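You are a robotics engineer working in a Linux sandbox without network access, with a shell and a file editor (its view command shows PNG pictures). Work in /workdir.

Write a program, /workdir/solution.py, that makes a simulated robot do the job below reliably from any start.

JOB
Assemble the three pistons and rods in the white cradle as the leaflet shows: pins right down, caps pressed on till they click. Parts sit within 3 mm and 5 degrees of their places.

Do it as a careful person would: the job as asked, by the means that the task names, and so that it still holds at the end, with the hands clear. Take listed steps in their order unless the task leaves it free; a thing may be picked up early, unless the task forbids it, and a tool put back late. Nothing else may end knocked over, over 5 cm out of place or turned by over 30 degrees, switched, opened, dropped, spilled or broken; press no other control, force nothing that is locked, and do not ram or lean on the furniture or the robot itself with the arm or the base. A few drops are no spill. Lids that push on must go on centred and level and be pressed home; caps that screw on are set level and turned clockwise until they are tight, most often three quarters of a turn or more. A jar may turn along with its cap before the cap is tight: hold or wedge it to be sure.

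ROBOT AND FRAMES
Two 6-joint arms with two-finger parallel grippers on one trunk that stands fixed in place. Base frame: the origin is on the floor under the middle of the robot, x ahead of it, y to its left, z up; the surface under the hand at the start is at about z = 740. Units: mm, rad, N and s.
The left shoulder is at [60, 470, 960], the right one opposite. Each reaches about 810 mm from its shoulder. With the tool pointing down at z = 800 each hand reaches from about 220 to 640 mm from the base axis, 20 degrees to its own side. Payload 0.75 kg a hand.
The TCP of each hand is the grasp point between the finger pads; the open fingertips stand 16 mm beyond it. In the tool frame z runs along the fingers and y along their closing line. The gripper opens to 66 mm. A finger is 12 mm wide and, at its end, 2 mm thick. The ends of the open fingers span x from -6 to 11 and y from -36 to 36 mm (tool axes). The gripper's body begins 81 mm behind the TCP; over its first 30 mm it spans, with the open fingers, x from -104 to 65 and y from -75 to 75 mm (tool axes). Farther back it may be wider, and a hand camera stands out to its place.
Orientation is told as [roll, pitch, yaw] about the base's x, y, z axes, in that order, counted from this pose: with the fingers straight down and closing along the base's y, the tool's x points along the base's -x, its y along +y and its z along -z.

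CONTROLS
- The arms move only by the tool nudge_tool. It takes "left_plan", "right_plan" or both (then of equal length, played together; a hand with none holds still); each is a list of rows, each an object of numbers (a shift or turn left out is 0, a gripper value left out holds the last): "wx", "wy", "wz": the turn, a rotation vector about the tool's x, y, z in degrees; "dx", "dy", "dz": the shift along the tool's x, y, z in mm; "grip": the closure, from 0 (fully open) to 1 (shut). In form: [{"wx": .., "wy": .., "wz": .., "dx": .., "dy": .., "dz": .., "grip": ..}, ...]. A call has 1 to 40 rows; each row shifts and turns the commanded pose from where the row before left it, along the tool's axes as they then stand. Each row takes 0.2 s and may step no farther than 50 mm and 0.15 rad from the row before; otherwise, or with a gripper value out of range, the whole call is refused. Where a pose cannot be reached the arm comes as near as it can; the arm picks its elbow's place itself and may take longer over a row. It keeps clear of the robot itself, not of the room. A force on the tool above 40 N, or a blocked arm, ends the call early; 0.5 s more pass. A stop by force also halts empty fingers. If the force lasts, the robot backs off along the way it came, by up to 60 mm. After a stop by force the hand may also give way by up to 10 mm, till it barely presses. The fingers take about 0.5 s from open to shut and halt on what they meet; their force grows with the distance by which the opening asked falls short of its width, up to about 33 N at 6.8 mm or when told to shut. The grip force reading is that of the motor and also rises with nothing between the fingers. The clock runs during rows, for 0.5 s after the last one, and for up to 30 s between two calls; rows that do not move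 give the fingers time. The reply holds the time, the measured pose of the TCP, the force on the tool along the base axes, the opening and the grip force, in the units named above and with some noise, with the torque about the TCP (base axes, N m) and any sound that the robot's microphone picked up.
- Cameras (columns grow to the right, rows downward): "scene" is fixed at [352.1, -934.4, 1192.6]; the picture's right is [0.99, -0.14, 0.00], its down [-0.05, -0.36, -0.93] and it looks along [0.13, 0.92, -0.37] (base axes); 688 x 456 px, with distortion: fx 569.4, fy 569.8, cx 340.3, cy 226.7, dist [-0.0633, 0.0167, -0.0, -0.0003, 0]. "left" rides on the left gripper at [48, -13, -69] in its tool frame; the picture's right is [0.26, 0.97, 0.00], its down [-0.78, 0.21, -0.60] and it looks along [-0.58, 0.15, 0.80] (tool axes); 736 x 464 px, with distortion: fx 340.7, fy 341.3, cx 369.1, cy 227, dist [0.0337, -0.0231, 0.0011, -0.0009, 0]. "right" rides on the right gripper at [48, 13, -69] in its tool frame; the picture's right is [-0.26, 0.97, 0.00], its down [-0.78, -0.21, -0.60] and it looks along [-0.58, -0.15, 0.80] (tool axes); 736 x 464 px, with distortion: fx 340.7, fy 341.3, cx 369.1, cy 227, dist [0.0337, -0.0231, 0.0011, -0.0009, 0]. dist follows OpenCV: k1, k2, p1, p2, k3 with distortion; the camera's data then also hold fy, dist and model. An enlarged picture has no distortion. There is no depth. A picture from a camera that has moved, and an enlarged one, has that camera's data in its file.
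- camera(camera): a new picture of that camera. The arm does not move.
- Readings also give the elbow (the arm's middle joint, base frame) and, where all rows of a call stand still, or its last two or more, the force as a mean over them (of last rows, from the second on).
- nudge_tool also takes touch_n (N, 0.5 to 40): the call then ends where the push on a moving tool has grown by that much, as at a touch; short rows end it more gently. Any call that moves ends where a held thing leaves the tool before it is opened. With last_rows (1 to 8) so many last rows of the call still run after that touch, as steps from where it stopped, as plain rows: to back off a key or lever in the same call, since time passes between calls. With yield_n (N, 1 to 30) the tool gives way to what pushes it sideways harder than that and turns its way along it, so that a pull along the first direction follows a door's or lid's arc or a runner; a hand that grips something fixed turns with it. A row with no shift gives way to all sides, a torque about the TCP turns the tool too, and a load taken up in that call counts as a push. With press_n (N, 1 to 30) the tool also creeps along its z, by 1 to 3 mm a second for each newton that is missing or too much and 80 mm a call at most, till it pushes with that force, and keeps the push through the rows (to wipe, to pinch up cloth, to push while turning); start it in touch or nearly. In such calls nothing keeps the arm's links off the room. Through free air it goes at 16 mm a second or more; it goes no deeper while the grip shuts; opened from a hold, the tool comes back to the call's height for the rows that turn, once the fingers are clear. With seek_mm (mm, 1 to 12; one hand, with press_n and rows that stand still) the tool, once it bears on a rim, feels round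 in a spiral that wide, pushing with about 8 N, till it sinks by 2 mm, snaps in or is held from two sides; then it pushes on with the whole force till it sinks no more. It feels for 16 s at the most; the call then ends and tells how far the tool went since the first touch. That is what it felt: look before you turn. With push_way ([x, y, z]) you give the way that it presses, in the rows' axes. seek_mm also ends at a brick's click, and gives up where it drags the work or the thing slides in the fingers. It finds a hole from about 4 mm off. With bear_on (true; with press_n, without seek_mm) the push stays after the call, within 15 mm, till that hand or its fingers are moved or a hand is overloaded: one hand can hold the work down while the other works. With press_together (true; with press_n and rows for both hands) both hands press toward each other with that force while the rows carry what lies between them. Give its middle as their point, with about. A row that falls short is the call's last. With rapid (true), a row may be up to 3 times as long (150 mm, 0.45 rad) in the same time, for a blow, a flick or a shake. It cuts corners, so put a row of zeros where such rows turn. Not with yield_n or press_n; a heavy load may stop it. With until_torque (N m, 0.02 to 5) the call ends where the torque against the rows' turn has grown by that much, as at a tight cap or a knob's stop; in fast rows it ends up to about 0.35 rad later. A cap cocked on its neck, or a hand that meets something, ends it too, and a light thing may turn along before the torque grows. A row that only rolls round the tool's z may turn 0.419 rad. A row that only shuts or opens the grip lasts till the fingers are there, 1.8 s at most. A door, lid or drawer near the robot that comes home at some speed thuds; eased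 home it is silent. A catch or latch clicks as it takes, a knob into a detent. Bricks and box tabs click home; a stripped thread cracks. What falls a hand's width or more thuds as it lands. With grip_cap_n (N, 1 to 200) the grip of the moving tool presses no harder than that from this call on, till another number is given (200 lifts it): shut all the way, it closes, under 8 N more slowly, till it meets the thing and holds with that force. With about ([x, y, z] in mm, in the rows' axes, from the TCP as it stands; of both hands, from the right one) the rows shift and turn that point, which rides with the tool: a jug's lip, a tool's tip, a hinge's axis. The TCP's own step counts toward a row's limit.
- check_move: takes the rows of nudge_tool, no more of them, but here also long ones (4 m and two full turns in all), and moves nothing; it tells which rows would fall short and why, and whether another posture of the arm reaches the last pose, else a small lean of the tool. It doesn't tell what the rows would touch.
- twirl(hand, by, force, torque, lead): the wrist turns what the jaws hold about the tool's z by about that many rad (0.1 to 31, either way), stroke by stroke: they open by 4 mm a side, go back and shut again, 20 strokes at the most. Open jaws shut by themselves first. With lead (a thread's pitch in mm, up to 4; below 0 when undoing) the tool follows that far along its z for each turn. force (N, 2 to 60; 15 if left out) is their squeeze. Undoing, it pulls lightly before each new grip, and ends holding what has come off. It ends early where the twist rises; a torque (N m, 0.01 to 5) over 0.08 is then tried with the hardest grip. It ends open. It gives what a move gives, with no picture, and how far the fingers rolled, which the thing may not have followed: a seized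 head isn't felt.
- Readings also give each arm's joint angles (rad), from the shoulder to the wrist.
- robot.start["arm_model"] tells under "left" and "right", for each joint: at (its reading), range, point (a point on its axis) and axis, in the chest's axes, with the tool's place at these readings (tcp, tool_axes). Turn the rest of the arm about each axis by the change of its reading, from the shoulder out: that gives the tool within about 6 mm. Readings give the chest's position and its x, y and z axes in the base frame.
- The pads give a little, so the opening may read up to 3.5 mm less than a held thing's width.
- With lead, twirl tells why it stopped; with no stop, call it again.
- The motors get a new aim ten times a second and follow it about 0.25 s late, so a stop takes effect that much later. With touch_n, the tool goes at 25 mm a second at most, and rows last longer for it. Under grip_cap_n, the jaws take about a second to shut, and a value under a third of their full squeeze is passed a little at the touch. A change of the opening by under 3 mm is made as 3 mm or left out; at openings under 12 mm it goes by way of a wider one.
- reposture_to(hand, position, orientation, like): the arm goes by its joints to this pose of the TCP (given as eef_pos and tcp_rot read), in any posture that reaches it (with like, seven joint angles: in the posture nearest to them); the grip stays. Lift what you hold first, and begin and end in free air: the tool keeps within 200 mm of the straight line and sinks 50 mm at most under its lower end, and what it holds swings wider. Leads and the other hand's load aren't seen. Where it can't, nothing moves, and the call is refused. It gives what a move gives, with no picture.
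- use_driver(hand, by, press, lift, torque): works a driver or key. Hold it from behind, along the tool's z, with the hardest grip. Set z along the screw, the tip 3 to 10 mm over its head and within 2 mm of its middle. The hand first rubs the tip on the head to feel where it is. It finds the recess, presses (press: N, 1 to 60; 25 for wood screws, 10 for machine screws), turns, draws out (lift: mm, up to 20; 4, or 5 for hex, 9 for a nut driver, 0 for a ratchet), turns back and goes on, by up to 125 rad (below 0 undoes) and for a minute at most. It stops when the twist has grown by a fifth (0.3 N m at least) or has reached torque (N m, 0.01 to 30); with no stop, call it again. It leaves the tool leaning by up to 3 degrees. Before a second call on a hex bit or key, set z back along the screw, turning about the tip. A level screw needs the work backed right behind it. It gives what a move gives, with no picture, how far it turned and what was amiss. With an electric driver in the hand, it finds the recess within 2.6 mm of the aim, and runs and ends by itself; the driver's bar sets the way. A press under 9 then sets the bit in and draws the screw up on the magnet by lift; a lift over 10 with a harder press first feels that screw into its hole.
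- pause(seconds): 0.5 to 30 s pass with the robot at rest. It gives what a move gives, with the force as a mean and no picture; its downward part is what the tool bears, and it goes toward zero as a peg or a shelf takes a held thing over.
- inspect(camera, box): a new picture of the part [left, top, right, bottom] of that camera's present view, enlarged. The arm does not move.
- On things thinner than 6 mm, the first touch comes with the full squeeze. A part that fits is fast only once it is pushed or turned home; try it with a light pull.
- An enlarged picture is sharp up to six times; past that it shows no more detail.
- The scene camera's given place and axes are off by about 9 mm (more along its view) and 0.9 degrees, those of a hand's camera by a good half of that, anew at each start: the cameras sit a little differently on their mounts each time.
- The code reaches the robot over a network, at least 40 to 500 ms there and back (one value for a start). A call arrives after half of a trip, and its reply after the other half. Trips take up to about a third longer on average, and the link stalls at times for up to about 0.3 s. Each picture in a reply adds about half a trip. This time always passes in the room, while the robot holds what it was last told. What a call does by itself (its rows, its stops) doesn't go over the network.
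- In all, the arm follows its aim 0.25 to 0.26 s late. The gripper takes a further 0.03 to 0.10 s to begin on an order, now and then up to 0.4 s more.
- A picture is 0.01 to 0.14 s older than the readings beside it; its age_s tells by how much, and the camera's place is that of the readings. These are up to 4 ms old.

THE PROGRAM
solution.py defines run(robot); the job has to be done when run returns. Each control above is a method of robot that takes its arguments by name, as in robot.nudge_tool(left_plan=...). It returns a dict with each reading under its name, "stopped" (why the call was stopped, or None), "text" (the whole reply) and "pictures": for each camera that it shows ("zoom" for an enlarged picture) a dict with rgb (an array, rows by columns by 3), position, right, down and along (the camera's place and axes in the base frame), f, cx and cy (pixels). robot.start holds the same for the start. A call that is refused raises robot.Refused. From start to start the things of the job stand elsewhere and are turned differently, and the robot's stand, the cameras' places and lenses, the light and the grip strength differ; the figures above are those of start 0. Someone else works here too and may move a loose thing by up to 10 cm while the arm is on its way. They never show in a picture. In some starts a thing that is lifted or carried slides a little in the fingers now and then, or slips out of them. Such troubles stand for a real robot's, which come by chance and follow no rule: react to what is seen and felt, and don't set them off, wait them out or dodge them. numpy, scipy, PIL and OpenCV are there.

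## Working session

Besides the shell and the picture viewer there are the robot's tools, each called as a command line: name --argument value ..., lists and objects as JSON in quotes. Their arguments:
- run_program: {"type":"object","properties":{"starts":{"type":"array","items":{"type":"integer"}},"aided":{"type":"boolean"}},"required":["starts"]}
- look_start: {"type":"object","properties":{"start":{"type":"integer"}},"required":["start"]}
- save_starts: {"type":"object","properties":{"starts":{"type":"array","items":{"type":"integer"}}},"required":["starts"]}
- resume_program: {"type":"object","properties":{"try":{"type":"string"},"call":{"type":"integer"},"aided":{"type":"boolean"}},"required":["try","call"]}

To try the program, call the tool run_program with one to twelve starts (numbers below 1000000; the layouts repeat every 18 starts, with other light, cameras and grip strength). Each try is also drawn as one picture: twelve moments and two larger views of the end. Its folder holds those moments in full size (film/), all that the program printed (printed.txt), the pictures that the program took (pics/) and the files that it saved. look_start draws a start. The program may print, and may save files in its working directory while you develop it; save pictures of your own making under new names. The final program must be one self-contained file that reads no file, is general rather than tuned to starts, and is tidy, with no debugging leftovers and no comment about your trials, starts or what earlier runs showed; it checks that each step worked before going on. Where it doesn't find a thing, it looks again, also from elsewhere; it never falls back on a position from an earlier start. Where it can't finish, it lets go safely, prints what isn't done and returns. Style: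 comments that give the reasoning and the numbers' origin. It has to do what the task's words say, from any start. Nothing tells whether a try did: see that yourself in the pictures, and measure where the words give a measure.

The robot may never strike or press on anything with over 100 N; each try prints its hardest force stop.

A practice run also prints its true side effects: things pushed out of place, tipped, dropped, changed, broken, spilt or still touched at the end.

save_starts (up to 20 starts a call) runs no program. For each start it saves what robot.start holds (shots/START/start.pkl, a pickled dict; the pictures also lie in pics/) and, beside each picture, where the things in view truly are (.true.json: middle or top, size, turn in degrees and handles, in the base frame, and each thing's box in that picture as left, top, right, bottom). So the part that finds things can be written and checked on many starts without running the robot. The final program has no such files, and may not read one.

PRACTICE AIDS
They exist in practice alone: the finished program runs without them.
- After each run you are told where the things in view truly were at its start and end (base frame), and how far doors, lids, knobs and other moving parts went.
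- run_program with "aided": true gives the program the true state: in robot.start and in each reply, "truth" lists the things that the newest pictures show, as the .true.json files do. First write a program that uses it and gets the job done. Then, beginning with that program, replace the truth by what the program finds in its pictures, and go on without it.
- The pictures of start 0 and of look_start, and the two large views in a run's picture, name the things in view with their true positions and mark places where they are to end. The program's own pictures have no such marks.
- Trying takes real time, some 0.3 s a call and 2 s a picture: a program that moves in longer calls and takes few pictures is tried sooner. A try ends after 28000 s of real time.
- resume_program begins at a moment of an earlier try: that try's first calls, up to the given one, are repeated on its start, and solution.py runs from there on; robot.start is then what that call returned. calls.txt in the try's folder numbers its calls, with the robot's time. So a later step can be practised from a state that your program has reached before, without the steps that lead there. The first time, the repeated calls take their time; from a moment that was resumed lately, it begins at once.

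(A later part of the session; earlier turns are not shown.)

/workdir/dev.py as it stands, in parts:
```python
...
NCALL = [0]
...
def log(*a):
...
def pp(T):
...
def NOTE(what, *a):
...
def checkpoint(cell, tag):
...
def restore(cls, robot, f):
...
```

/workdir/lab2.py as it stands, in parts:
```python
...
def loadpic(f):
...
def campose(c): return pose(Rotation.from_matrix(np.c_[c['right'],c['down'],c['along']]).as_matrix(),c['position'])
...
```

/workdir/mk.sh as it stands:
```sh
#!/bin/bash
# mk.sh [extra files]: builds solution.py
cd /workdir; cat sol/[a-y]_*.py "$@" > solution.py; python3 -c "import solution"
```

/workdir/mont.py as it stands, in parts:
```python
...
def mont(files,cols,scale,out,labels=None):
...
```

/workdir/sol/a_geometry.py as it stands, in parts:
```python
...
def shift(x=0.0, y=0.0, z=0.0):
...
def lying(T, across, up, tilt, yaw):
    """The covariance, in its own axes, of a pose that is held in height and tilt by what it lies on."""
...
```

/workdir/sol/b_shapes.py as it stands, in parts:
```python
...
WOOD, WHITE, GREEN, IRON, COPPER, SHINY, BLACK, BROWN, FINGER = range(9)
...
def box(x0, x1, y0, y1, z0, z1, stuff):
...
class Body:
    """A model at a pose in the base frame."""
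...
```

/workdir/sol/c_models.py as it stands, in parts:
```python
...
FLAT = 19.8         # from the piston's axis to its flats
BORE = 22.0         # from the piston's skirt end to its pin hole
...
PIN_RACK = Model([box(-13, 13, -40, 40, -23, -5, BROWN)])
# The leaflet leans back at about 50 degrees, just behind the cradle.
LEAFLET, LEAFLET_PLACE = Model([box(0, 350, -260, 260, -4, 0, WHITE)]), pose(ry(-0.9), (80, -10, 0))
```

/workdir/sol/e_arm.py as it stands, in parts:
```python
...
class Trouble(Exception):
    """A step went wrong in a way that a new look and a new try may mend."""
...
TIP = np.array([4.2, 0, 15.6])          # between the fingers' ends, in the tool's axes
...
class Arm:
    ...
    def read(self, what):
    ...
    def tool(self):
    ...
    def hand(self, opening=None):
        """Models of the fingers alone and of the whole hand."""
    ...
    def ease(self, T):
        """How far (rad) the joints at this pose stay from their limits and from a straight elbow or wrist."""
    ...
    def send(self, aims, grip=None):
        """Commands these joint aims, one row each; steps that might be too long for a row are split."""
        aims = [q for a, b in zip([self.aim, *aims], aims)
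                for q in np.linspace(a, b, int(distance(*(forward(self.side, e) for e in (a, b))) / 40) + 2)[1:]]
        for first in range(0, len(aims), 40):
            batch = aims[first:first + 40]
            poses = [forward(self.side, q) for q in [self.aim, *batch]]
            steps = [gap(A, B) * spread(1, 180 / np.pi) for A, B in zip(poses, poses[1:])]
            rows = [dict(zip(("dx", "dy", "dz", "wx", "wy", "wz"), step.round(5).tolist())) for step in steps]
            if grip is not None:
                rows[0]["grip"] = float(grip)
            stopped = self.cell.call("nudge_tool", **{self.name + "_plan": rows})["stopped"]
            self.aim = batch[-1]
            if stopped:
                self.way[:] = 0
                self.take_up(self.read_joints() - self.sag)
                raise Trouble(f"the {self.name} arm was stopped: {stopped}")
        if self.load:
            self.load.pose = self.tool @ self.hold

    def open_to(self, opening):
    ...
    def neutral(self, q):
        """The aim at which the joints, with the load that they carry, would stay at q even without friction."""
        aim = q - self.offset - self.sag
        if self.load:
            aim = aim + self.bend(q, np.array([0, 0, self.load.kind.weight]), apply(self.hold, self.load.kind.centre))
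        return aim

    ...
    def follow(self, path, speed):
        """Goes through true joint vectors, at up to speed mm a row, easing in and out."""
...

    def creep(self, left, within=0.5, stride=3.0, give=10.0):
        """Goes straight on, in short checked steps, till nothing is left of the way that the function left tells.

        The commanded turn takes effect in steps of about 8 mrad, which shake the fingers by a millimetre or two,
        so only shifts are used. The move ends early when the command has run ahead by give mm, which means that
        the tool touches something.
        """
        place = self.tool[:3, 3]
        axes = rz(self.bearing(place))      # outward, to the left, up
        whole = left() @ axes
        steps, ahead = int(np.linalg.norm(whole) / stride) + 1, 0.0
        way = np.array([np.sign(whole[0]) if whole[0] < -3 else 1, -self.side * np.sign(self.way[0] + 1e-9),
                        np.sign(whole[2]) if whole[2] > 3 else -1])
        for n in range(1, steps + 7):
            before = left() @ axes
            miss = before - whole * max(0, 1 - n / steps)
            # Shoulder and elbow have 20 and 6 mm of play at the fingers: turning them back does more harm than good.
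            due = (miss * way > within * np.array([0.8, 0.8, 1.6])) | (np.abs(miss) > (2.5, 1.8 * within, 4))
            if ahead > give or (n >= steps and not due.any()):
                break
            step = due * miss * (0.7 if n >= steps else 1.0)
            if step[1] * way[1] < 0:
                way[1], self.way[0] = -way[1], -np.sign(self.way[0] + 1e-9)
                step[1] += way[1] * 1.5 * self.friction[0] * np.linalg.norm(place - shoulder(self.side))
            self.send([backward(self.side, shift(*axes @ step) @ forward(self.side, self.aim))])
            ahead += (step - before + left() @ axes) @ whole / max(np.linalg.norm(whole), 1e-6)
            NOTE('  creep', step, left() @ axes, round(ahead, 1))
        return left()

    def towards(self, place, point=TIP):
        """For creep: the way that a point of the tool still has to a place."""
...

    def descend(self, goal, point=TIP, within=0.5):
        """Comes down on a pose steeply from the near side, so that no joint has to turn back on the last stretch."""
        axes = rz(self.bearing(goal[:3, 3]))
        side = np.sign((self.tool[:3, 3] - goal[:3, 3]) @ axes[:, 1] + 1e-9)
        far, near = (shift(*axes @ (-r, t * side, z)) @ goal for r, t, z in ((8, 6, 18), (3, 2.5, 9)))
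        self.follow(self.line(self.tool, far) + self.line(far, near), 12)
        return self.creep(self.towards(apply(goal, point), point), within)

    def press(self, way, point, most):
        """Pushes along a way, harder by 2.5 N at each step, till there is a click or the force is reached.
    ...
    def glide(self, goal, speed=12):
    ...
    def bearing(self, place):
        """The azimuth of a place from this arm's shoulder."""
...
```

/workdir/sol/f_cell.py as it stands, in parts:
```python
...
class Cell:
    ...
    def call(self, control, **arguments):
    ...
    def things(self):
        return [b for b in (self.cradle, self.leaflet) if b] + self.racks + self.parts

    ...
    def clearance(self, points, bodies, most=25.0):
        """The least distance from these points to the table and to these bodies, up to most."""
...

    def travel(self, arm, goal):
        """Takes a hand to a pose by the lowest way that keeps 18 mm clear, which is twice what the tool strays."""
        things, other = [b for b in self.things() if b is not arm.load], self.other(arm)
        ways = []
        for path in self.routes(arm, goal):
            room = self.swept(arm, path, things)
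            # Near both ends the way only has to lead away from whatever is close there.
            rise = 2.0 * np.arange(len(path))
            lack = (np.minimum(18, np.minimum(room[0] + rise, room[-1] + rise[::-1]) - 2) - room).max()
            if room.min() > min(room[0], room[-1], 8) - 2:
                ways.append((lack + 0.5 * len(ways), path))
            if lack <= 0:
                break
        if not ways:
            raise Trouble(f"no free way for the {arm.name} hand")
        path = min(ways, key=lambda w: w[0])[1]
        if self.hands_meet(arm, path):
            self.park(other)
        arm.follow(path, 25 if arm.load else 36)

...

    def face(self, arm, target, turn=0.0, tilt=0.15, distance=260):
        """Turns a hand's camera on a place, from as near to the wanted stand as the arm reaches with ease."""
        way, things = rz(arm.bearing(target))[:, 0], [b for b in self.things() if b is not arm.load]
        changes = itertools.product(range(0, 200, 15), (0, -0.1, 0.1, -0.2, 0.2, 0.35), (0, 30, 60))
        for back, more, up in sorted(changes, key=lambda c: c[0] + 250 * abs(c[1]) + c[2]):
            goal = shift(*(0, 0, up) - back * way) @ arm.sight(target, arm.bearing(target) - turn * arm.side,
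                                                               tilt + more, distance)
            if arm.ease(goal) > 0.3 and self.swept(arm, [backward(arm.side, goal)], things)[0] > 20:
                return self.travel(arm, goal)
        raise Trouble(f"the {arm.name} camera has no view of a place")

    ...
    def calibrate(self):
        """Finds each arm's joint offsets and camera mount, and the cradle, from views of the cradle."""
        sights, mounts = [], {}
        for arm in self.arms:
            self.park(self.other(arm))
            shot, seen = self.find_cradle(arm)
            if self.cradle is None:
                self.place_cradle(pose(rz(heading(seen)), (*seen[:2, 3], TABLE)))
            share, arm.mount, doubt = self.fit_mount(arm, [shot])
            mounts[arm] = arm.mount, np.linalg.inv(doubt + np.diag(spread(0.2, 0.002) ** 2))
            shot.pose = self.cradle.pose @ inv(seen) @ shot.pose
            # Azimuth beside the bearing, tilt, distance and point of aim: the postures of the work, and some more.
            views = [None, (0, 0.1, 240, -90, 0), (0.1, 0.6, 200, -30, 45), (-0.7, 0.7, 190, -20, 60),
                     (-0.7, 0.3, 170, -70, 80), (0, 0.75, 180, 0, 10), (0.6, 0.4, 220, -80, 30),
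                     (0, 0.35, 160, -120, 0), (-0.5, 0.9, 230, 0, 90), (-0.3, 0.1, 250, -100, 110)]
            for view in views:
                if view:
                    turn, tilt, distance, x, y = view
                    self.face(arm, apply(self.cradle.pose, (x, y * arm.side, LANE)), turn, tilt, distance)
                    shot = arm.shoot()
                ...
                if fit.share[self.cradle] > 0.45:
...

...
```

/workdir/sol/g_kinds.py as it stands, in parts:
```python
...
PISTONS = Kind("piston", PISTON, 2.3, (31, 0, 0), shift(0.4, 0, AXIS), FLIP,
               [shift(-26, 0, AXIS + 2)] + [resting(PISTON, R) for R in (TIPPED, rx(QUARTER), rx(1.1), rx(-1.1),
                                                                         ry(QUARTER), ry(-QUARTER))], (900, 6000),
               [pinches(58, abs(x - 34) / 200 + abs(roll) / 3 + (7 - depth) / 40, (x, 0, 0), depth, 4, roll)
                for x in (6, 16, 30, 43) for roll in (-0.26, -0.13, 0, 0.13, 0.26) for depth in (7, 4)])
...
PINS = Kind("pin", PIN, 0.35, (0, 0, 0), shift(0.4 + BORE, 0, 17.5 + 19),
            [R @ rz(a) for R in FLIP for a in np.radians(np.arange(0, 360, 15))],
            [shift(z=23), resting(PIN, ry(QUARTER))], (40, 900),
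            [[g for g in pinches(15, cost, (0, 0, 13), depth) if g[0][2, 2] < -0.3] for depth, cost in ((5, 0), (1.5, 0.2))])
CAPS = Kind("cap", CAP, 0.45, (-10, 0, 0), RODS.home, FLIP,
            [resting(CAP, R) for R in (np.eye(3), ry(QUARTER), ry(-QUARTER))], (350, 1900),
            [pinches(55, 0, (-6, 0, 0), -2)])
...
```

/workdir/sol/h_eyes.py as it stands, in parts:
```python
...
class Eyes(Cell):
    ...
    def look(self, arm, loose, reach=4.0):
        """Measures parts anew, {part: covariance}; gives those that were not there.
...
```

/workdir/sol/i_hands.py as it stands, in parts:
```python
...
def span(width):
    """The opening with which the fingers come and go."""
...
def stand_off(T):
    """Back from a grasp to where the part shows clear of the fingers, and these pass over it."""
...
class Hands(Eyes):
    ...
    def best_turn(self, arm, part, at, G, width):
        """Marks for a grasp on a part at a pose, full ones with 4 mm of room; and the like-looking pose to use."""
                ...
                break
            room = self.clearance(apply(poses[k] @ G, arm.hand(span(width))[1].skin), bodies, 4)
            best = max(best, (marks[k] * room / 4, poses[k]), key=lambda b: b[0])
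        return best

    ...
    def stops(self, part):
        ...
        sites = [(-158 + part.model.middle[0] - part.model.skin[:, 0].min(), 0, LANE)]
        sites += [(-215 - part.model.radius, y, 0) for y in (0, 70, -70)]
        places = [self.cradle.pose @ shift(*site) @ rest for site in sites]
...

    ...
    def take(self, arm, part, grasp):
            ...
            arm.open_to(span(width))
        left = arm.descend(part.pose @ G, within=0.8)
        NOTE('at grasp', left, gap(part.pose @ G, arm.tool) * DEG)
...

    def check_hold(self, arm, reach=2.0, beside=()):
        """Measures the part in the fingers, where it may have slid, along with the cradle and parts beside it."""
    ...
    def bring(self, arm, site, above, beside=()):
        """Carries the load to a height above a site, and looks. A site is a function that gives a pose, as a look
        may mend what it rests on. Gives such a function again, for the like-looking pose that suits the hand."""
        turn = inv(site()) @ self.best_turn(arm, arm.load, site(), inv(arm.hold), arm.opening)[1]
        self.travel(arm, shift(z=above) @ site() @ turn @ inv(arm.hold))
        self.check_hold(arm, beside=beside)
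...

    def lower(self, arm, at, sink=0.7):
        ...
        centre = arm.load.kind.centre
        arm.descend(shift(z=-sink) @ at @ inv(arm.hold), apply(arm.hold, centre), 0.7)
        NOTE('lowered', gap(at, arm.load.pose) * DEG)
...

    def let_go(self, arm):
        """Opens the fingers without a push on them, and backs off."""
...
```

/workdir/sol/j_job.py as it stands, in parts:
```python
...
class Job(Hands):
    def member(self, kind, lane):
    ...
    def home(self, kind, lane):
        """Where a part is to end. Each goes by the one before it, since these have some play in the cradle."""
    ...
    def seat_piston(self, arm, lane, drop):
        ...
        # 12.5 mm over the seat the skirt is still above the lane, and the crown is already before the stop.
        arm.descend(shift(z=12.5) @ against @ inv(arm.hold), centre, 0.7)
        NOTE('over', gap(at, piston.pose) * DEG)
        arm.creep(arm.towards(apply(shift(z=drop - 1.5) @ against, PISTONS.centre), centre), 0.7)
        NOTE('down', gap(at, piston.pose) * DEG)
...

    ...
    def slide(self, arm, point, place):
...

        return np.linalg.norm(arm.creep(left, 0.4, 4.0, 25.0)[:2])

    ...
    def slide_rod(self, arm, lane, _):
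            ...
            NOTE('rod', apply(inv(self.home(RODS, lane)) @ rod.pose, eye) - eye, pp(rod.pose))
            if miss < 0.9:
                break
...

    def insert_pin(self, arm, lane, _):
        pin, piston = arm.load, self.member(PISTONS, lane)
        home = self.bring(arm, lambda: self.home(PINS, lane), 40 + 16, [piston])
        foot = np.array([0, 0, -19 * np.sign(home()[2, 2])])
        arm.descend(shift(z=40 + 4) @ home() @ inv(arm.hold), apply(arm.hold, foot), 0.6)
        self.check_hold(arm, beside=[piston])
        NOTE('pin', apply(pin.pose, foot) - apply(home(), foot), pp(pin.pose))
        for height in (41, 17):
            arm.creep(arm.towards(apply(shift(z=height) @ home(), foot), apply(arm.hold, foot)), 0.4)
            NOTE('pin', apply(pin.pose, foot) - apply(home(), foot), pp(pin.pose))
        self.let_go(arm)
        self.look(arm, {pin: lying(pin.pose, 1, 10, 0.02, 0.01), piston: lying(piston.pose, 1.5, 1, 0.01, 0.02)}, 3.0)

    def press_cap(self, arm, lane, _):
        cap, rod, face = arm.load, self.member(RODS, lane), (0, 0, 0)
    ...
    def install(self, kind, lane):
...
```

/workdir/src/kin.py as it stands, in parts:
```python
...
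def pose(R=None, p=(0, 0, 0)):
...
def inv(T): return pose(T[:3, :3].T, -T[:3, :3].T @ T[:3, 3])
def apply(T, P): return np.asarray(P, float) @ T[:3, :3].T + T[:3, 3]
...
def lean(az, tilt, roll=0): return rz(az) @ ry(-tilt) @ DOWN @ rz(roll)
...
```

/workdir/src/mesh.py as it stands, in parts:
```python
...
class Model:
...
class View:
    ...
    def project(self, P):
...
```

View /tmp/m.jpg

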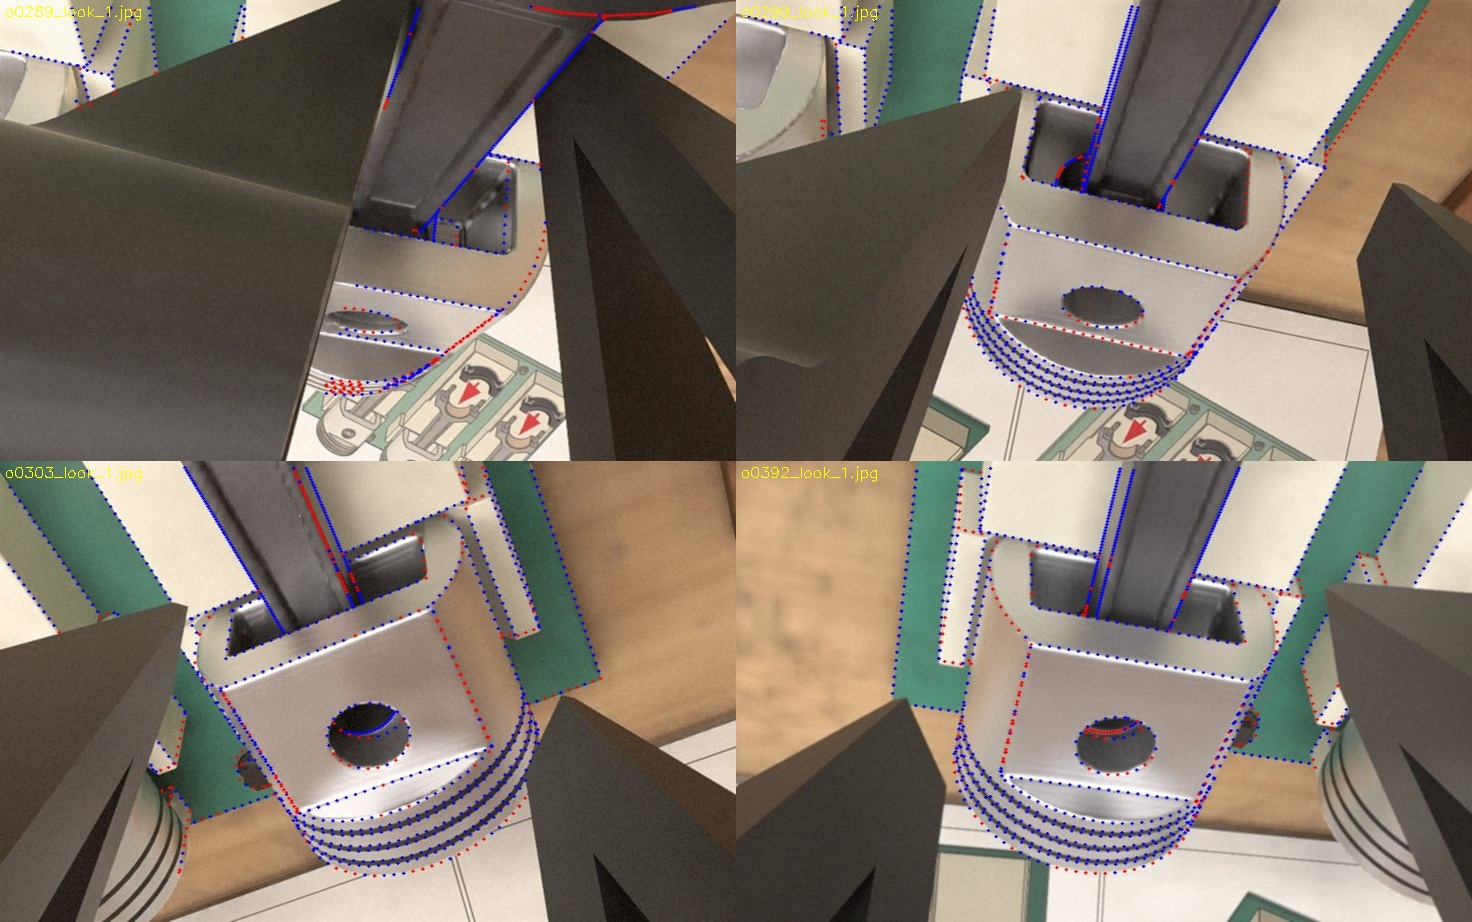

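```bash
cd /workdir && cat > t30.py <<'E'
from lab2 import *
ims=[]
for s in (0,3):
    c=loadpic(f'shots/{s}/pics/000_scene.png'); T=campose(c); v=View(c); im=np.ascontiguousarray((255*(c['rgb']/255)**0.5).astype(np.uint8)[...,::-1]); im=cv2.resize(im,None,fx=1.1,fy=1.1)
    for x,z,col in ((190,740,(0,0,255)),(190,835,(0,255,0)),(230,740,(255,0,0))):
        P=np.array([(x,y,z) for y in range(-500,620,20)]); 
        for u in v.project(apply(inv(T),P)): cv2.circle(im,tuple((u*1.1).astype(int).tolist()),1,col,-1)
    ims.append(im)
mont(ims,2,1,'/tmp/m.jpg')
E
python3 t30.py
```

```text
(no output)
```

View /tmp/m.jpg

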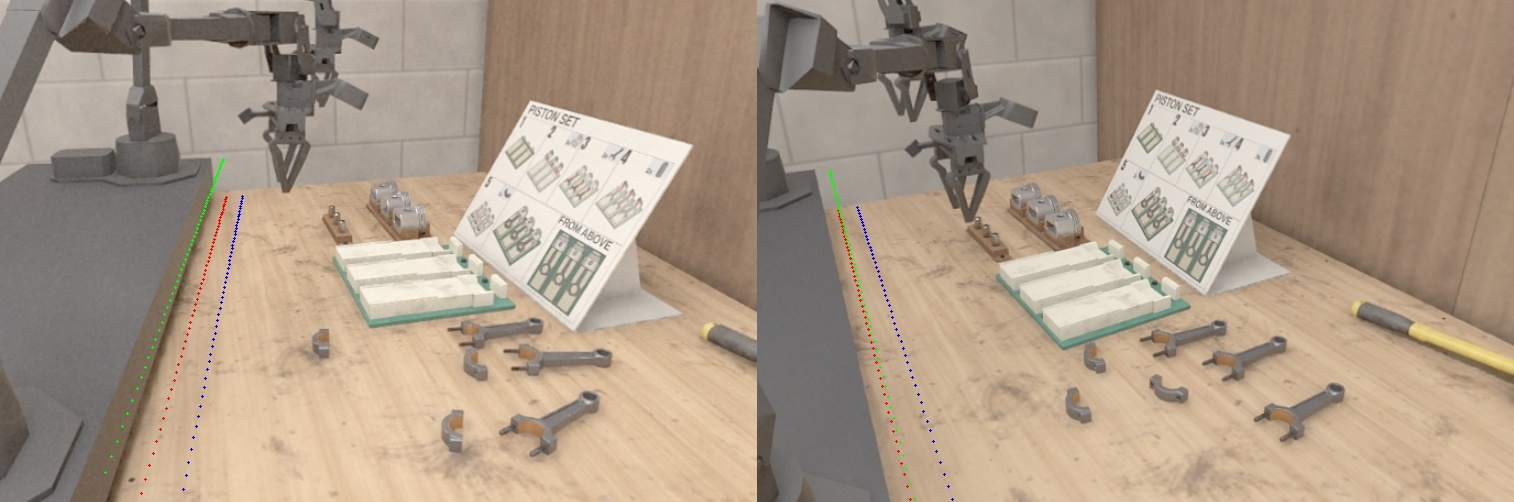

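```bash
cd /workdir && cat > sub.py <<'E'
def sub(f,a,b,n=1):
    s=open(f).read(); assert s.count(a)>=1,(f,a); open(f,'w').write(s.replace(a,b) if n==0 else s.replace(a,b,n))
def between(f,a,b,new):
    s=open(f).read(); i=s.index(a); j=s.index(b,i) if b else len(s); open(f,'w').write(s[:i]+new+s[j:])
E
python3 - <<'E'
from sub import *
sub('sol/c_models.py',"# The leaflet leans","TRUNK = Body(Model([box(-150, 195, -600, 600, 0, 860, FINGER)]), np.eye(4))     # with the 25 mm that the arms keep from it\n# The leaflet leans")
sub('sol/f_cell.py',"(self.cradle, self.leaflet)","(self.cradle, self.leaflet, TRUNK)")
sub('sol/i_hands.py',"""            room = self.clearance(apply(poses[k] @ G, arm.hand(span(width))[1].skin), bodies, 4)
""","""            room = min(self.clearance(apply(T, arm.hand(span(width))[1].skin), those, 4)
                       for T, those in ((poses[k] @ G, bodies), (stand_off(poses[k] @ G), [TRUNK])))
""")
sub('sol/i_hands.py',"(-215 - part.model.radius, y, 0)","(-190 - part.model.radius, y, 0)")
f='sol/e_arm.py'
sub(f,'''            stopped = self.cell.call("nudge_tool", **{self.name + "_plan": rows})["stopped"]
''','''            reply = self.cell.call("nudge_tool", **{self.name + "_plan": rows})
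            stopped = reply["stopped"] or "out of reach" * ("out of reach" in reply["text"])
''')
sub(f,'''            if ahead > give or (n >= steps and not due.any()):''','''            due[:2] &= np.linalg.norm(miss[:2]) > within
            if ahead > give or (n >= steps and not due.any()):''')
sub(f,"within * np.array([0.8, 0.8, 1.6])) | (np.abs(miss) > (2.5, 1.8 * within, 4))","within * np.array([0.5, 0.5, 1.2])) | (np.abs(miss) > (2.5, 1.2 * within, 4))")
sub(f,"def creep(self, left, within=0.5,","def creep(self, left, within=0.8,")
sub(f,"point=TIP, within=0.5)","point=TIP, within=0.8)")
sub('sol/i_hands.py',"within=0.8)","within=1.0)")
sub('sol/i_hands.py',"apply(arm.hold, centre), 0.7)","apply(arm.hold, centre), 1.0)")
f='sol/j_job.py'
sub(f,"centre, 0.7)","centre)");sub(f,"centre), 0.7)","centre))");sub(f,"left, 0.4, 4.0","left, 0.8, 4.0");sub(f,"foot), 0.6)","foot))");sub(f,"foot)), 0.4)","foot)))")
sub(f,"miss < 0.9","miss < 1.2")
E
cat > exp.py <<'E'
def run(robot):
    cell=restore(Job,robot,'/workdir/runs/028_start0/ck_0392_rod-1.pkl'); t0=time.time()
    for kind,lane in ((PINS,1),(PINS,-1)):
        cell.install(kind,lane)
        checkpoint(cell,f'{kind.name}{lane}'); print(NCALL,round(time.time()-t0))
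E
./mk.sh dev.py exp.py
```

```text
(no output)
```

resume_program --try "028_start0" --call 392

```text
start 0: the program crashed; ended at 478 s after 16 calls; force stops 0; side effects: pr pin is still touched; picture: runs/029_start0/film.png
truly, at the start (base frame, mm): piston middle [571.0, 422.0, 779.0], turned -83.0 degrees; connecting rod middle [641.0, -169.0, 748.0], turned -83.0 degrees; gudgeon pin middle [445.0, 344.0, 763.0], turned -83.0 degrees; piston middle [582.0, 332.0, 779.0], turned -83.0 degrees; connecting rod middle [696.0, -252.0, 748.0], turned -97.0 degrees; gudgeon pin middle [451.0, 296.0, 763.0], turned -83.0 degrees; piston middle [593.0, 243.0, 779.0], turned -83.0 degrees; connecting rod middle [640.0, -374.0, 748.0], turned -62.0 degrees; gudgeon pin middle [457.0, 249.0, 763.0], turned -83.0 degrees; big-end cap middle [388.0, -166.0, 748.0], turned -94.0 degrees; big-end cap middle [579.0, -249.0, 748.0], turned -90.0 degrees; big-end cap middle [518.0, -374.0, 748.0], turned -107.0 degrees
truly, at the end (base frame, mm): piston middle [649.0, -53.0, 779.0], turned -83.0 degrees; connecting rod middle [566.0, 118.0, 778.0], turned -84.0 degrees; gudgeon pin middle [445.0, 344.0, 763.0], turned -83.0 degrees; piston middle [628.0, 126.0, 779.0], turned -83.0 degrees; connecting rod middle [587.0, -61.0, 778.0], turned -83.0 degrees; gudgeon pin middle [451.0, 296.0, 763.0], turned -83.0 degrees; piston middle [637.0, 37.0, 779.0], turned -84.0 degrees; connecting rod middle [640.0, -374.0, 748.0], turned -62.0 degrees; gudgeon pin middle [471.0, 194.0, 828.0], turned -152.0 degrees; big-end cap middle [388.0, -166.0, 748.0], turned -94.0 degrees; big-end cap middle [579.0, -249.0, 748.0], turned -90.0 degrees; big-end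 cap middle [518.0, -374.0, 748.0], turned -107.0 degrees; leaflet middle [811.0, 43.0, 873.0], turned -81.0 degrees
  TEXT 407 ['left hand out of reach, approached as far as the arm can: row 3 (row 3: joint 2 at its end (1 is at the shoulder); short by 9.0 mm and 0.017 rad)']
Traceback (most recent call last):
  File "solution.py", line 1563, in run
    cell.install(kind,lane)
    ~~~~~~~~~~~~^^^^^^^^^^^
  File "solution.py", line 1486, in install
    skill(arm, lane, goal[2, 3] - self.home(kind, lane)[2, 3])
    ~~~~~^^^^^^^^^^^^^^^^^^^^^^^^^^^^^^^^^^^^^^^^^^^^^^^^^^^^^
  File "solution.py", line 1446, in insert_pin
    arm.descend(shift(z=40 + 4) @ home() @ inv(arm.hold), apply(arm.hold, foot))
    ~~~~~~~~~~~^^^^^^^^^^^^^^^^^^^^^^^^^^^^^^^^^^^^^^^^^^^^^^^^^^^^^^^^^^^^^^^^^
  File "solution.py", line 783, in descend
    self.follow(self.line(self.tool, far) + self.line(far, near), 12)
    ~~~~~~~~~~~^^^^^^^^^^^^^^^^^^^^^^^^^^^^^^^^^^^^^^^^^^^^^^^^^^^^^^
  File "solution.py", line 734, in follow
    self.send(aims)
    ~~~~~~~~~^^^^^^
  File "solution.py", line 696, in send
    raise Trouble(f"the {self.name} arm was stopped: {stopped}")
<run_path>.Trouble: the left arm was stopped: out of reach
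```

```bash
cd /workdir; cat runs/029_start0/log.txt | grep -v ' rec \|look cradle\|checkp' | cut -c1-170
```

```text
[392] plan pin 1 1.08 left x -3 z  9 lean-40 roll  0 [24.  89.8 55.5] [0. 0. 0.]
[394] look pin share 0.92 shown 151 [452.3 245.5 763.4] [ 0.1  0.1 74.8] moved [-0.45 -1.44  0.42  0.05  0.1  -0.08] sd [0.4  0.17 0.84 0.45 0.58 2.92]
[397]   creep [ 1.67 -0.8  -2.05] [ 3.01 -1.13 -5.32] 0.6
[398]   creep [ 1.34 -0.   -3.27] [ 1.65 -1.37 -2.84] 1.2
[399]   creep [ 1.15 -0.96 -1.99] [ 0.06 -0.96 -0.34] 0.7
[399] at grasp [-0.4  -0.87 -0.34] [-0.49 -0.23 -0.87 -0.27 -0.05 -0.03]
[400] shut 13.2 [ 0.28 -0.68 -0.35 -0.11  0.07  0.06]
[402] look pin share 0.96 shown 113 [453.2 243.7 802.2] [-0.  -0.4 74.6] moved [-0.69 -0.02 -0.34  0.33 -0.05  0.08] sd [0.31 0.66 0.68 1.84 0.77 3.75]
[402] hold [10.7  0.1 18.8] [-179.6  -40.1  179.6]
[406] look pin share 0.89 shown 259 [465.1 196.3 820.1] [-0.6 -0.2  6.5] moved [-0.21  1.57  0.08 -0.78  0.07  0.11] sd [0.62 0.63 0.65 1.69 0.67 2.71]
[406] look piston share 0.68 shown 43 [596.4 119.8 778. ] [-0.  -0.4  6. ] moved [ 0.03  0.05 -0.    0.   -0.    0.01] sd [0.35 0.45 0.2  0.17 0.17 0.34]
[406] hold [10.7  0.  18.8] [ 179.2  -40.  -179.9]
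```

```bash
cd /workdir && python3 - <<'E'
from sub import *
sub('sol/i_hands.py','''        turn = inv(site()) @ self.best_turn(arm, arm.load, site(), inv(arm.hold), arm.opening)[1]
''','''        marks, at = self.best_turn(arm, arm.load, site(), inv(arm.hold), arm.opening)
        if marks <= 0:
            raise Trouble(f"the {arm.load.kind.name} sits too badly in the fingers")
        turn = inv(site()) @ at
''')
between('sol/j_job.py','    def insert_pin','    def press_cap','''    def insert_pin(self, arm, lane, _):
        pin, piston = arm.load, self.member(PISTONS, lane)
        site = self.bring(arm, lambda: shift(z=19) @ self.home(PINS, lane), 39, [piston])
        foot = np.array([0, 0, -19 * np.sign(site()[2, 2])])
        arm.descend(shift(z=25) @ site() @ inv(arm.hold), apply(arm.hold, foot), 1.2)
        self.check_hold(arm, beside=[piston])
        NOTE('pin', apply(pin.pose, foot) - apply(site(), foot), pp(pin.pose))
        for height in (22, -2):
            arm.creep(arm.towards(apply(shift(z=height) @ site(), foot), apply(arm.hold, foot)))
            NOTE('pin', apply(pin.pose, foot) - apply(site(), foot), pp(pin.pose))
        self.let_go(arm)
        self.look(arm, {pin: lying(pin.pose, 1, 10, 0.02, 0.01), piston: lying(piston.pose, 1.5, 1, 0.01, 0.02)}, 3.0)

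''')
E
./mk.sh dev.py exp.py
```

```text
(no output)
```

resume_program --try "028_start0" --call 392

```text
start 0: the program crashed; ended at 568 s after 81 calls; force stops 0; side effects: pr pin is still touched; picture: runs/030_start0/film.png
truly, at the start (base frame, mm): piston middle [571.0, 422.0, 779.0], turned -83.0 degrees; connecting rod middle [641.0, -169.0, 748.0], turned -83.0 degrees; gudgeon pin middle [445.0, 344.0, 763.0], turned -83.0 degrees; piston middle [582.0, 332.0, 779.0], turned -83.0 degrees; connecting rod middle [696.0, -252.0, 748.0], turned -97.0 degrees; gudgeon pin middle [451.0, 296.0, 763.0], turned -83.0 degrees; piston middle [593.0, 243.0, 779.0], turned -83.0 degrees; connecting rod middle [640.0, -374.0, 748.0], turned -62.0 degrees; gudgeon pin middle [457.0, 249.0, 763.0], turned -83.0 degrees; big-end cap middle [388.0, -166.0, 748.0], turned -94.0 degrees; big-end cap middle [579.0, -249.0, 748.0], turned -90.0 degrees; big-end cap middle [518.0, -374.0, 748.0], turned -107.0 degrees
truly, at the end (base frame, mm): piston middle [649.0, -53.0, 779.0], turned -83.0 degrees; connecting rod middle [567.0, 118.0, 778.0], turned -83.0 degrees; piston middle [628.0, 126.0, 779.0], turned -83.0 degrees; connecting rod middle [587.0, -61.0, 778.0], turned -83.0 degrees; gudgeon pin middle [464.0, 17.0, 825.0], turned -92.0 degrees; piston middle [637.0, 37.0, 779.0], turned -84.0 degrees; connecting rod middle [640.0, -374.0, 748.0], turned -62.0 degrees; gudgeon pin middle [624.0, 125.0, 780.0], turned 28.0 degrees; big-end cap middle [388.0, -166.0, 748.0], turned -94.0 degrees; big-end cap middle [579.0, -249.0, 748.0], turned -90.0 degrees; big-end cap middle [518.0, -374.0, 748.0], turned -107.0 degrees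; leaflet middle [811.0, 43.0, 873.0], turned -81.0 degrees
py", line 947, in park
    self.travel(arm, goal)
    ~~~~~~~~~~~^^^^^^^^^^^
  File "solution.py", line 936, in travel
    self.park(other)
    ~~~~~~~~~^^^^^^^
  File "solution.py", line 947, in park
    self.travel(arm, goal)
    ~~~~~~~~~~~^^^^^^^^^^^
  File "solution.py", line 936, in travel
    self.park(other)
    ~~~~~~~~~^^^^^^^
  File "solution.py", line 947, in park
    self.travel(arm, goal)
    ~~~~~~~~~~~^^^^^^^^^^^
  File "solution.py", line 936, in travel
    self.park(other)
    ~~~~~~~~~^^^^^^^
  File "solution.py", line 947, in park
    self.travel(arm, goal)
    ~~~~~~~~~~~^^^^^^^^^^^
  File "solution.py", line 936, in travel
    self.park(other)
    ~~~~~~~~~^^^^^^^
  File "solution.py", line 947, in park
    self.travel(arm, goal)
    ~~~~~~~~~~~^^^^^^^^^^^
  File "solution.py", line 923, in travel
    for path in self.routes(arm, goal):
                ~~~~~~~~~~~^^^^^^^^^^^
  File "solution.py", line 917, in routes
    yield arm.line(arm.tool, A) + list(across[1:]) + arm.line(B, goal)
          ~~~~~~~~^^^^^^^^^^^^^
  File "solution.py", line 741, in line
    x, n = gap(A, B), int(distance(A, B) / 10) + 1
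                          ~~~~~~~~^^^^^^
  File "solution.py", line 67, in distance
    return np.linalg.norm(gap(A, B) * spread(1, 300))
                          ~~~^^^^^^
  File "solution.py", line 62, in gap
    return np.r_[D[:3, 3], logr(D[:3, :3])]
                           ~~~~^^^^^^^^^^^
  File "solution.py", line 20, in logr
    return Rotation.from_matrix(R).as_rotvec()
           ~~~~~~~~~~~~~~~~~~~~^^^
  File "scipy/spatial/transform/_rotation.pyx", line 1151, in scipy.spatial.transform._rotation.Rotation.from_matrix
    if not (np.all(np.isfinite(atol)) and np.all(np.isfinite(rtol))):
            ~~~~~~^^^^^^^^^^^^^^^^^^^
    return _wrapreduction_any_all(a, np.logical_and, 'all', axis, out,
                                  keepdims=keepdims, where=where)
    return reduction(axis=axis, out=out, **passkwargs)
RecursionError: maximum recursion depth exceeded
```

```bash
cd /workdir; cat runs/030_start0/log.txt | grep -v ' rec \|look cradle\|checkp' | cut -c1-170 | tail -n +9
```

```text
[402] hold [10.7  0.2 19.1] [-179.3  -40.   179.6]
[408] look pin share 0.87 shown 335 [615.2 122.6 827.1] [  -0.3   -0.4 -173.7] moved [ 0.96 -0.33 -0.9  -0.05 -0.15  0.19] sd [0.31 0.45 0.54 1.08 0.47 2.57]
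[408] look piston share 0.95 shown 1507 [595.6 119.5 778. ] [-0.  -0.3  6. ] moved [-0.72 -0.13 -0.02  0.    0.01  0.04] sd [0.19 0.18 0.19 0.17 0.16 0.19]
[408] hold [10.8 -0.  19.5] [-179.2  -39.9  179.3]
[410]   creep [ 1.7   0.   -2.09] [ 2.11  1.48 -1.28] -0.3
[411]   creep [ 1.48  1.04 -0.  ] [ 0.74  0.96 -1.88] 0.3
[412]   creep [ 0.52  0.67 -1.31] [-0.59  1.2  -1.27] 0.6
[413]   creep [-0.    0.84 -0.  ] [-0.72 -0.46 -1.27] 0.3
[416] look pin share 0.87 shown 334 [620.  121.4 822.4] [  -0.2    0.8 -173.7] moved [-0.36  0.01 -0.37  0.02  0.65  0.01] sd [0.35 0.55 0.56 1.44 0.66 2.59]
[416] look piston share 0.93 shown 1428 [596.9 119.1 778.4] [-0.1 -0.5  6.2] moved [-0.04 -0.01 -0.01  0.    0.02  0.07] sd [0.2  0.18 0.19 0.17 0.16 0.2 ]
[416] hold [10.8 -0.1 19.9] [-179.2  -39.3  179.2]
[416] pin [ 1.51  0.04 25.9 ] [619.9 121.3 822.5] [  -0.1    0.8 -173.6]
[417]   creep [-0.   -0.   -1.95] [-1.84 -0.45 -4.12] 2.1
[418]   creep [-0.   -0.   -2.88] [-1.67 -0.58 -1.6 ] 2.4
[419]   creep [-0.   -0.   -1.12] [-2.6  -0.72 -1.74] 3.9
[420]   creep [-1.82 -0.   -1.22] [-1.03 -1.01  1.76] 1.9
[421]   creep [-0.   -6.16  0.  ] [ 0.01 -0.07  2.17] 2.3
[421] pin [ 0.03  0.06 19.83] [618.4 121.3 816.4] [  -0.2    0.8 -173.6]
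[422]   creep [ 0.   -0.   -2.73] [ -0.03  -0.34 -20.77] 1.7
[423]   creep [-0.   -0.   -4.39] [ -0.81  -0.03 -17.19] 2.5
[424]   creep [-0.    0.   -3.54] [  0.21  -0.02 -11.97] 0.8
[425]   creep [ 0.    0.   -1.05] [ -0.34   0.06 -12.1 ] 2.0
[426]   creep [-0.    0.   -3.91] [ -0.76  -0.1  -10.34] 4.1
[427]   creep [-0.   -0.   -4.88] [-0.86  0.59 -4.83] 3.5
[428]   creep [-0.   0.  -2.1] [-1.32  0.57 -4.45] 5.2
[429]   creep [-0.    0.   -3.11] [-0.97  0.76 -0.06] 4.0
[429] pin [ 0.41 -1.16 -1.94] [618.7 120.2 794.7] [   0.     1.2 -173.4]
[434] look pin share 0.51 shown 372 [618.5 120.5 792.6] [   0.3    1.2 -173.4] moved [ 0.22 -0.39 -2.1   0.28  0.05 -0.  ] sd [0.6  0.27 1.21 0.74 0.98 0.57]
[434] look piston share 0.83 shown 2695 [596.8 118.4 778.7] [-0.1 -0.3  6.2] moved [ 0.02 -0.59  0.15  0.04  0.19  0.03] sd [0.22 0.13 0.33 0.35 0.31 0.21]
[434] placed [-0.15 -0.27 14.96] [618.3 120.5 792.9] [   0.3    1.1 -173.4]
[434] plan pin -1 0.7 left x -4 z 10 lean-50 roll  0 [-150.5   -0.    51.1] [0. 0. 0.]
[437] look pin share 0.87 shown 158 [447.  293.2 763.2] [-0.1  0.  90.5] moved [-0.74 -1.31  0.19 -0.07  0.07  0.03] sd [0.61 0.17 0.82 0.44 0.65 3.  ]
[439]   creep [ 0.72 -0.92 -2.28] [ 2.14 -3.22 -6.41] -0.2
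[440]   creep [ 0.69 -1.39 -1.85] [ 1.19 -1.67 -4.62] -0.3
[441]   creep [ 0.   -0.   -2.33] [ 1.12 -1.36 -2.33] -0.4
[442]   creep [ 0.78 -0.95 -1.63] [-0.03 -0.33 -1.13] -0.1
[442] at grasp [-0.15 -0.29 -1.13] [ 0.76 -0.15 -0.97  0.08 -0.3   0.27]
[443] shut 13.2 [ 0.69 -0.45 -0.9   0.18 -0.29  0.24]
[445] look pin share 0.92 shown 116 [449.2 293.1 800.9] [-0.2 -0.1 90.6] moved [-0.71  0.02 -0.77  0.66  0.24  0.02] sd [0.52 0.47 0.73 1.16 1.02 3.83]
[445] hold [11.5  0.2 17.4] [-179.   -49.8  179.2]
[448] look pin share 0.88 shown 232 [453.4  14.  812.5] [ 0.2  0.2 81.6] moved [ 0.41  0.22 -0.58 -0.07  0.17 -0.05] sd [0.34 0.4  0.64 0.95 0.54 2.83]
[448] hold [11.5  0.2 17.6] [-179.1  -49.6  179.4]
[450]   creep [ 1.14  0.77 -2.24] [ 1.94  0.55 -5.51] 0.5
[451]   creep [ 0.   -0.   -3.27] [ 2.    0.31 -2.03] 0.2
[452]   creep [ 1.4   0.   -1.42] [ 1.41  0.27 -0.53] 0.5
[453]   creep [ 0.99  0.   -0.  ] [ 0.17 -0.02 -1.34] 1.0
[454]   creep [ 0.   -0.   -0.93] [-0.21 -0.25 -0.85] 1.1
[454] lowered [ 0.06 -0.32  0.15 -0.24  0.05  0.27]
[458] look pin share 0.95 shown 315 [456.1  14.  790.7] [ 0.   0.6 81.1] moved [ 1.18 -0.3  -1.56  0.19  0.53 -0.27] sd [0.37 0.16 0.64 0.29 0.37 2.48]
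[458] plan pin -1 1.05 right x  5 z 11 lean 65 roll  0 [ 22.7 -91.   55.5] [0. 0. 0.]
[461] look pin share 0.76 shown 243 [455.7  14.6 789.2] [ 0.2  0.4 96.6] moved [ 0.84  0.2  -1.21  0.   -0.12  0.44] sd [1.45 0.31 0.48 0.41 0.77 3.38]
[464]   creep [ 1.01  1.1  -1.74] [ 3.29  2.99 -5.55] 0.2
[465]   creep [ 1.26  0.79 -2.08] [ 2.48  1.93 -3.67] 0.4
[466]   creep [ 1.47  0.83 -1.93] [ 1.52  1.68 -0.48] -0.0
[467]   creep [ 1.06  1.17 -0.  ] [ 0.85  0.66 -0.77] 0.4
[468]   creep [ 0.59  0.46 -0.  ] [-1.71  0.91 -2.53] 1.2
[469]   creep [-0.    0.64 -1.77] [-1.49  0.04 -0.42] 1.0
[469] at grasp [-0.99 -1.11 -0.42] [-0.85 -1.12  0.73 -0.09  0.14 -0.1 ]
[470] shut 13.5 [-0.73 -1.47  1.24  0.19  0.28 -0.09]
[473] look pin share 0.75 shown 265 [457.4  15.4 824.8] [ 1.  -0.6 96.6] moved [-0.54 -0.28 -1.57  0.99 -1.16  0.15] sd [0.88 0.47 0.5  0.51 1.67 4.57]
[473] hold [-6.7  0.4 23.1] [-177.6   63.8 -178. ]
```

```bash
cd /workdir && R=runs/030_start0; ls $R/pics | tail -40 | grep png | tr '\n' ' '; python3 - <<'E'
import pickle,numpy as np
from mont import mont
R='runs/030_start0/'
d=pickle.load(open(R+'look0434.pkl','rb'))['shots'][0]['views']
mont([R+'o0416_look_0.jpg',R+'o0416_look_1.jpg',np.ascontiguousarray(d[0]['rgb'][...,::-1]),R+'o0473_look_0.jpg'],2,1,'/tmp/m.jpg')
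E
```

```text
446_zoom.png 451_zoom.png 452_zoom.png 453_zoom.png 459_zoom.png 460_zoom.png 461_zoom.png 478_zoom.png 479_zoom.png 480_zoom.png 483_zoom.png 492_zoom.png 494_zoom.png 495_zoom.png 504_zoom.png 505_zoom.png 507_zoom.png 508_zoom.png 520_zoom.png 521_zoom.png 
```

View /tmp/m.jpg

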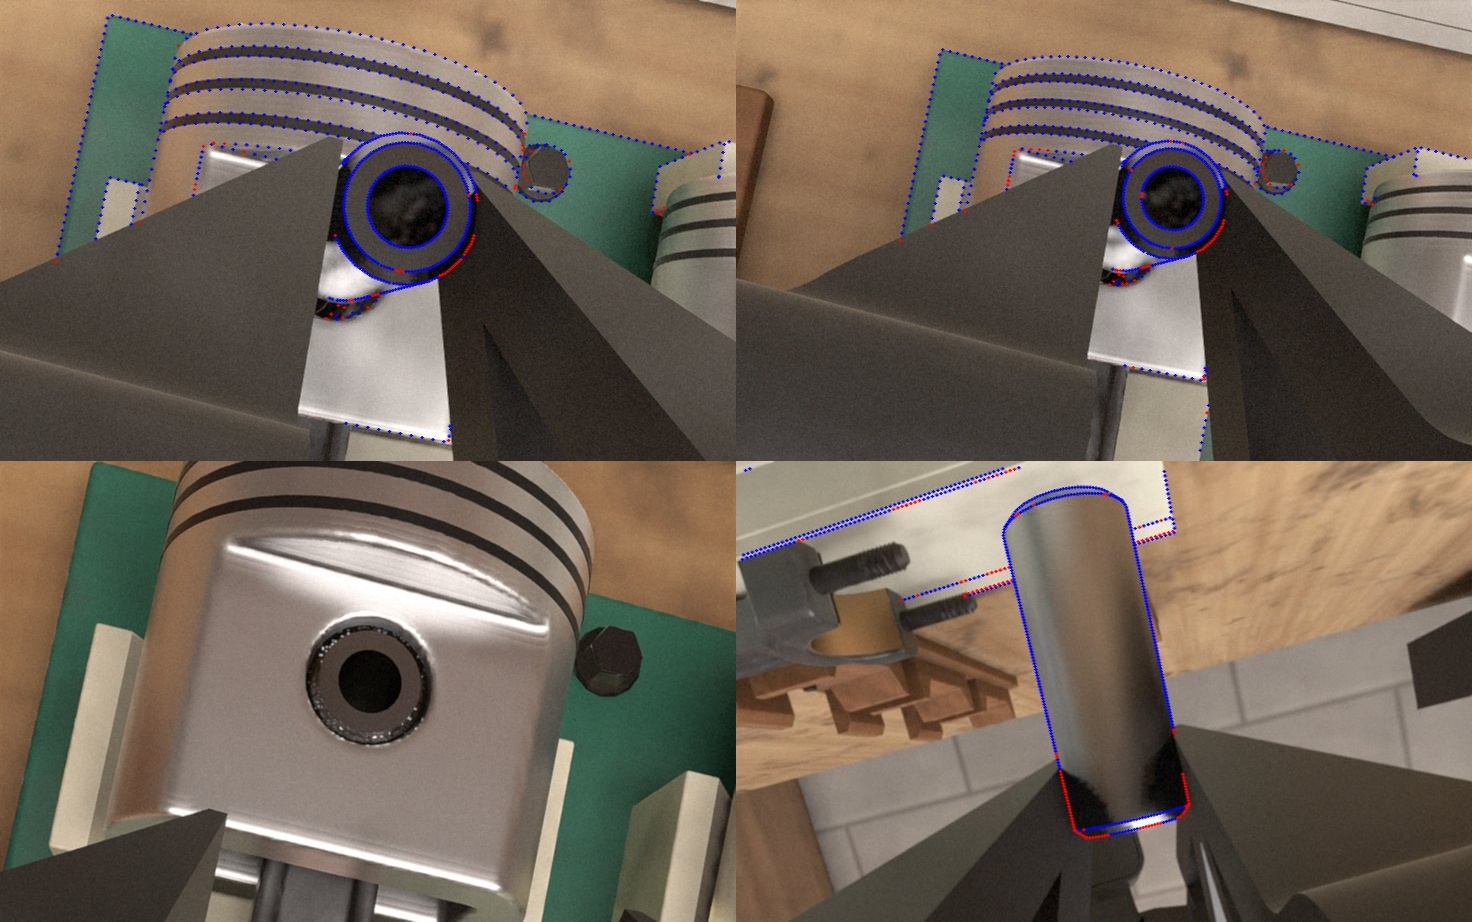

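```bash
cd /workdir && python3 - <<'E'
from sub import *
f='sol/f_cell.py'
sub(f,'''    def travel(self, arm, goal):
        """Takes a hand to a pose by the lowest way that keeps 18 mm clear, which is twice what the tool strays."""
        things, other = [b for b in self.things() if b is not arm.load], self.other(arm)
        ways = []
''','''    def cross(self, arm, goal):
        """Takes a hand to a pose by the lowest way that keeps 18 mm clear, which is twice what the tool strays."""
        things, ways = [b for b in self.things() if b is not arm.load], []
''')
between(f,"        path = min(ways, key=lambda w: w[0])[1]","    def face(",'''        arm.follow(min(ways, key=lambda w: w[0])[1], 25 if arm.load else 36)

    def park(self, arm):
        """Hand up and out to its own side."""
        goal = pose(lean(-0.3 * arm.side, 0), (340, 400 * arm.side, 960))
        if np.linalg.norm(arm.tool[:3, 3] - goal[:3, 3]) > 30:
            self.cross(arm, goal)

    def travel(self, arm, goal):
        """Only one arm works at a time, so that the two can't meet."""
        self.park(self.other(arm))
        self.cross(arm, goal)

''')
sub(f,"            self.park(self.other(arm))\n            shot, seen","            shot, seen")
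E
cat > exp.py <<'E'
def run(robot):
    cell=restore(Job,robot,'/workdir/runs/030_start0/ck_0434_pin1.pkl'); t0=time.time()
    arm=cell.arms[0]; pin=cell.member(PINS,1); piston=cell.member(PISTONS,1); pin.pose=shift(z=2)@cell.home(PINS,1)
    def see():
        cell.face(arm,apply(pin.pose,(0,0,19)),0,0.3,150)
        cell.look(arm,{pin: lying(pin.pose, 0.3, 2, 0.01, 0.01), piston: lying(piston.pose, 0.5, 0.3, 0.005, 0.01)}, 2.0); log('PIN',pp(inv(piston.pose)@pin.pose))
    see(); arm.open_to(0)
    top=apply(piston.pose,(BORE,0,FLAT)); R=lean(arm.bearing(top),0.6); corner=np.array([9.1,0,15.6])
    goal=pose(R,top-R@(corner-(1.5,0,0))); log('ease',arm.ease(goal))
    cell.travel(arm,shift(z=30)@goal); arm.descend(shift(z=1)@goal,corner)
    arm.press(np.array([0,0,-1.0]),corner,15)
    arm.glide(shift(z=30)@arm.tool); arm.open_to(50); see()
    checkpoint(cell,'pressed')
    for kind,lane in ((CAPS,1),):
        cell.install(kind,lane)
        checkpoint(cell,f'{kind.name}{lane}'); print(NCALL,round(time.time()-t0))
E
./mk.sh dev.py exp.py
```

```text
(no output)
```

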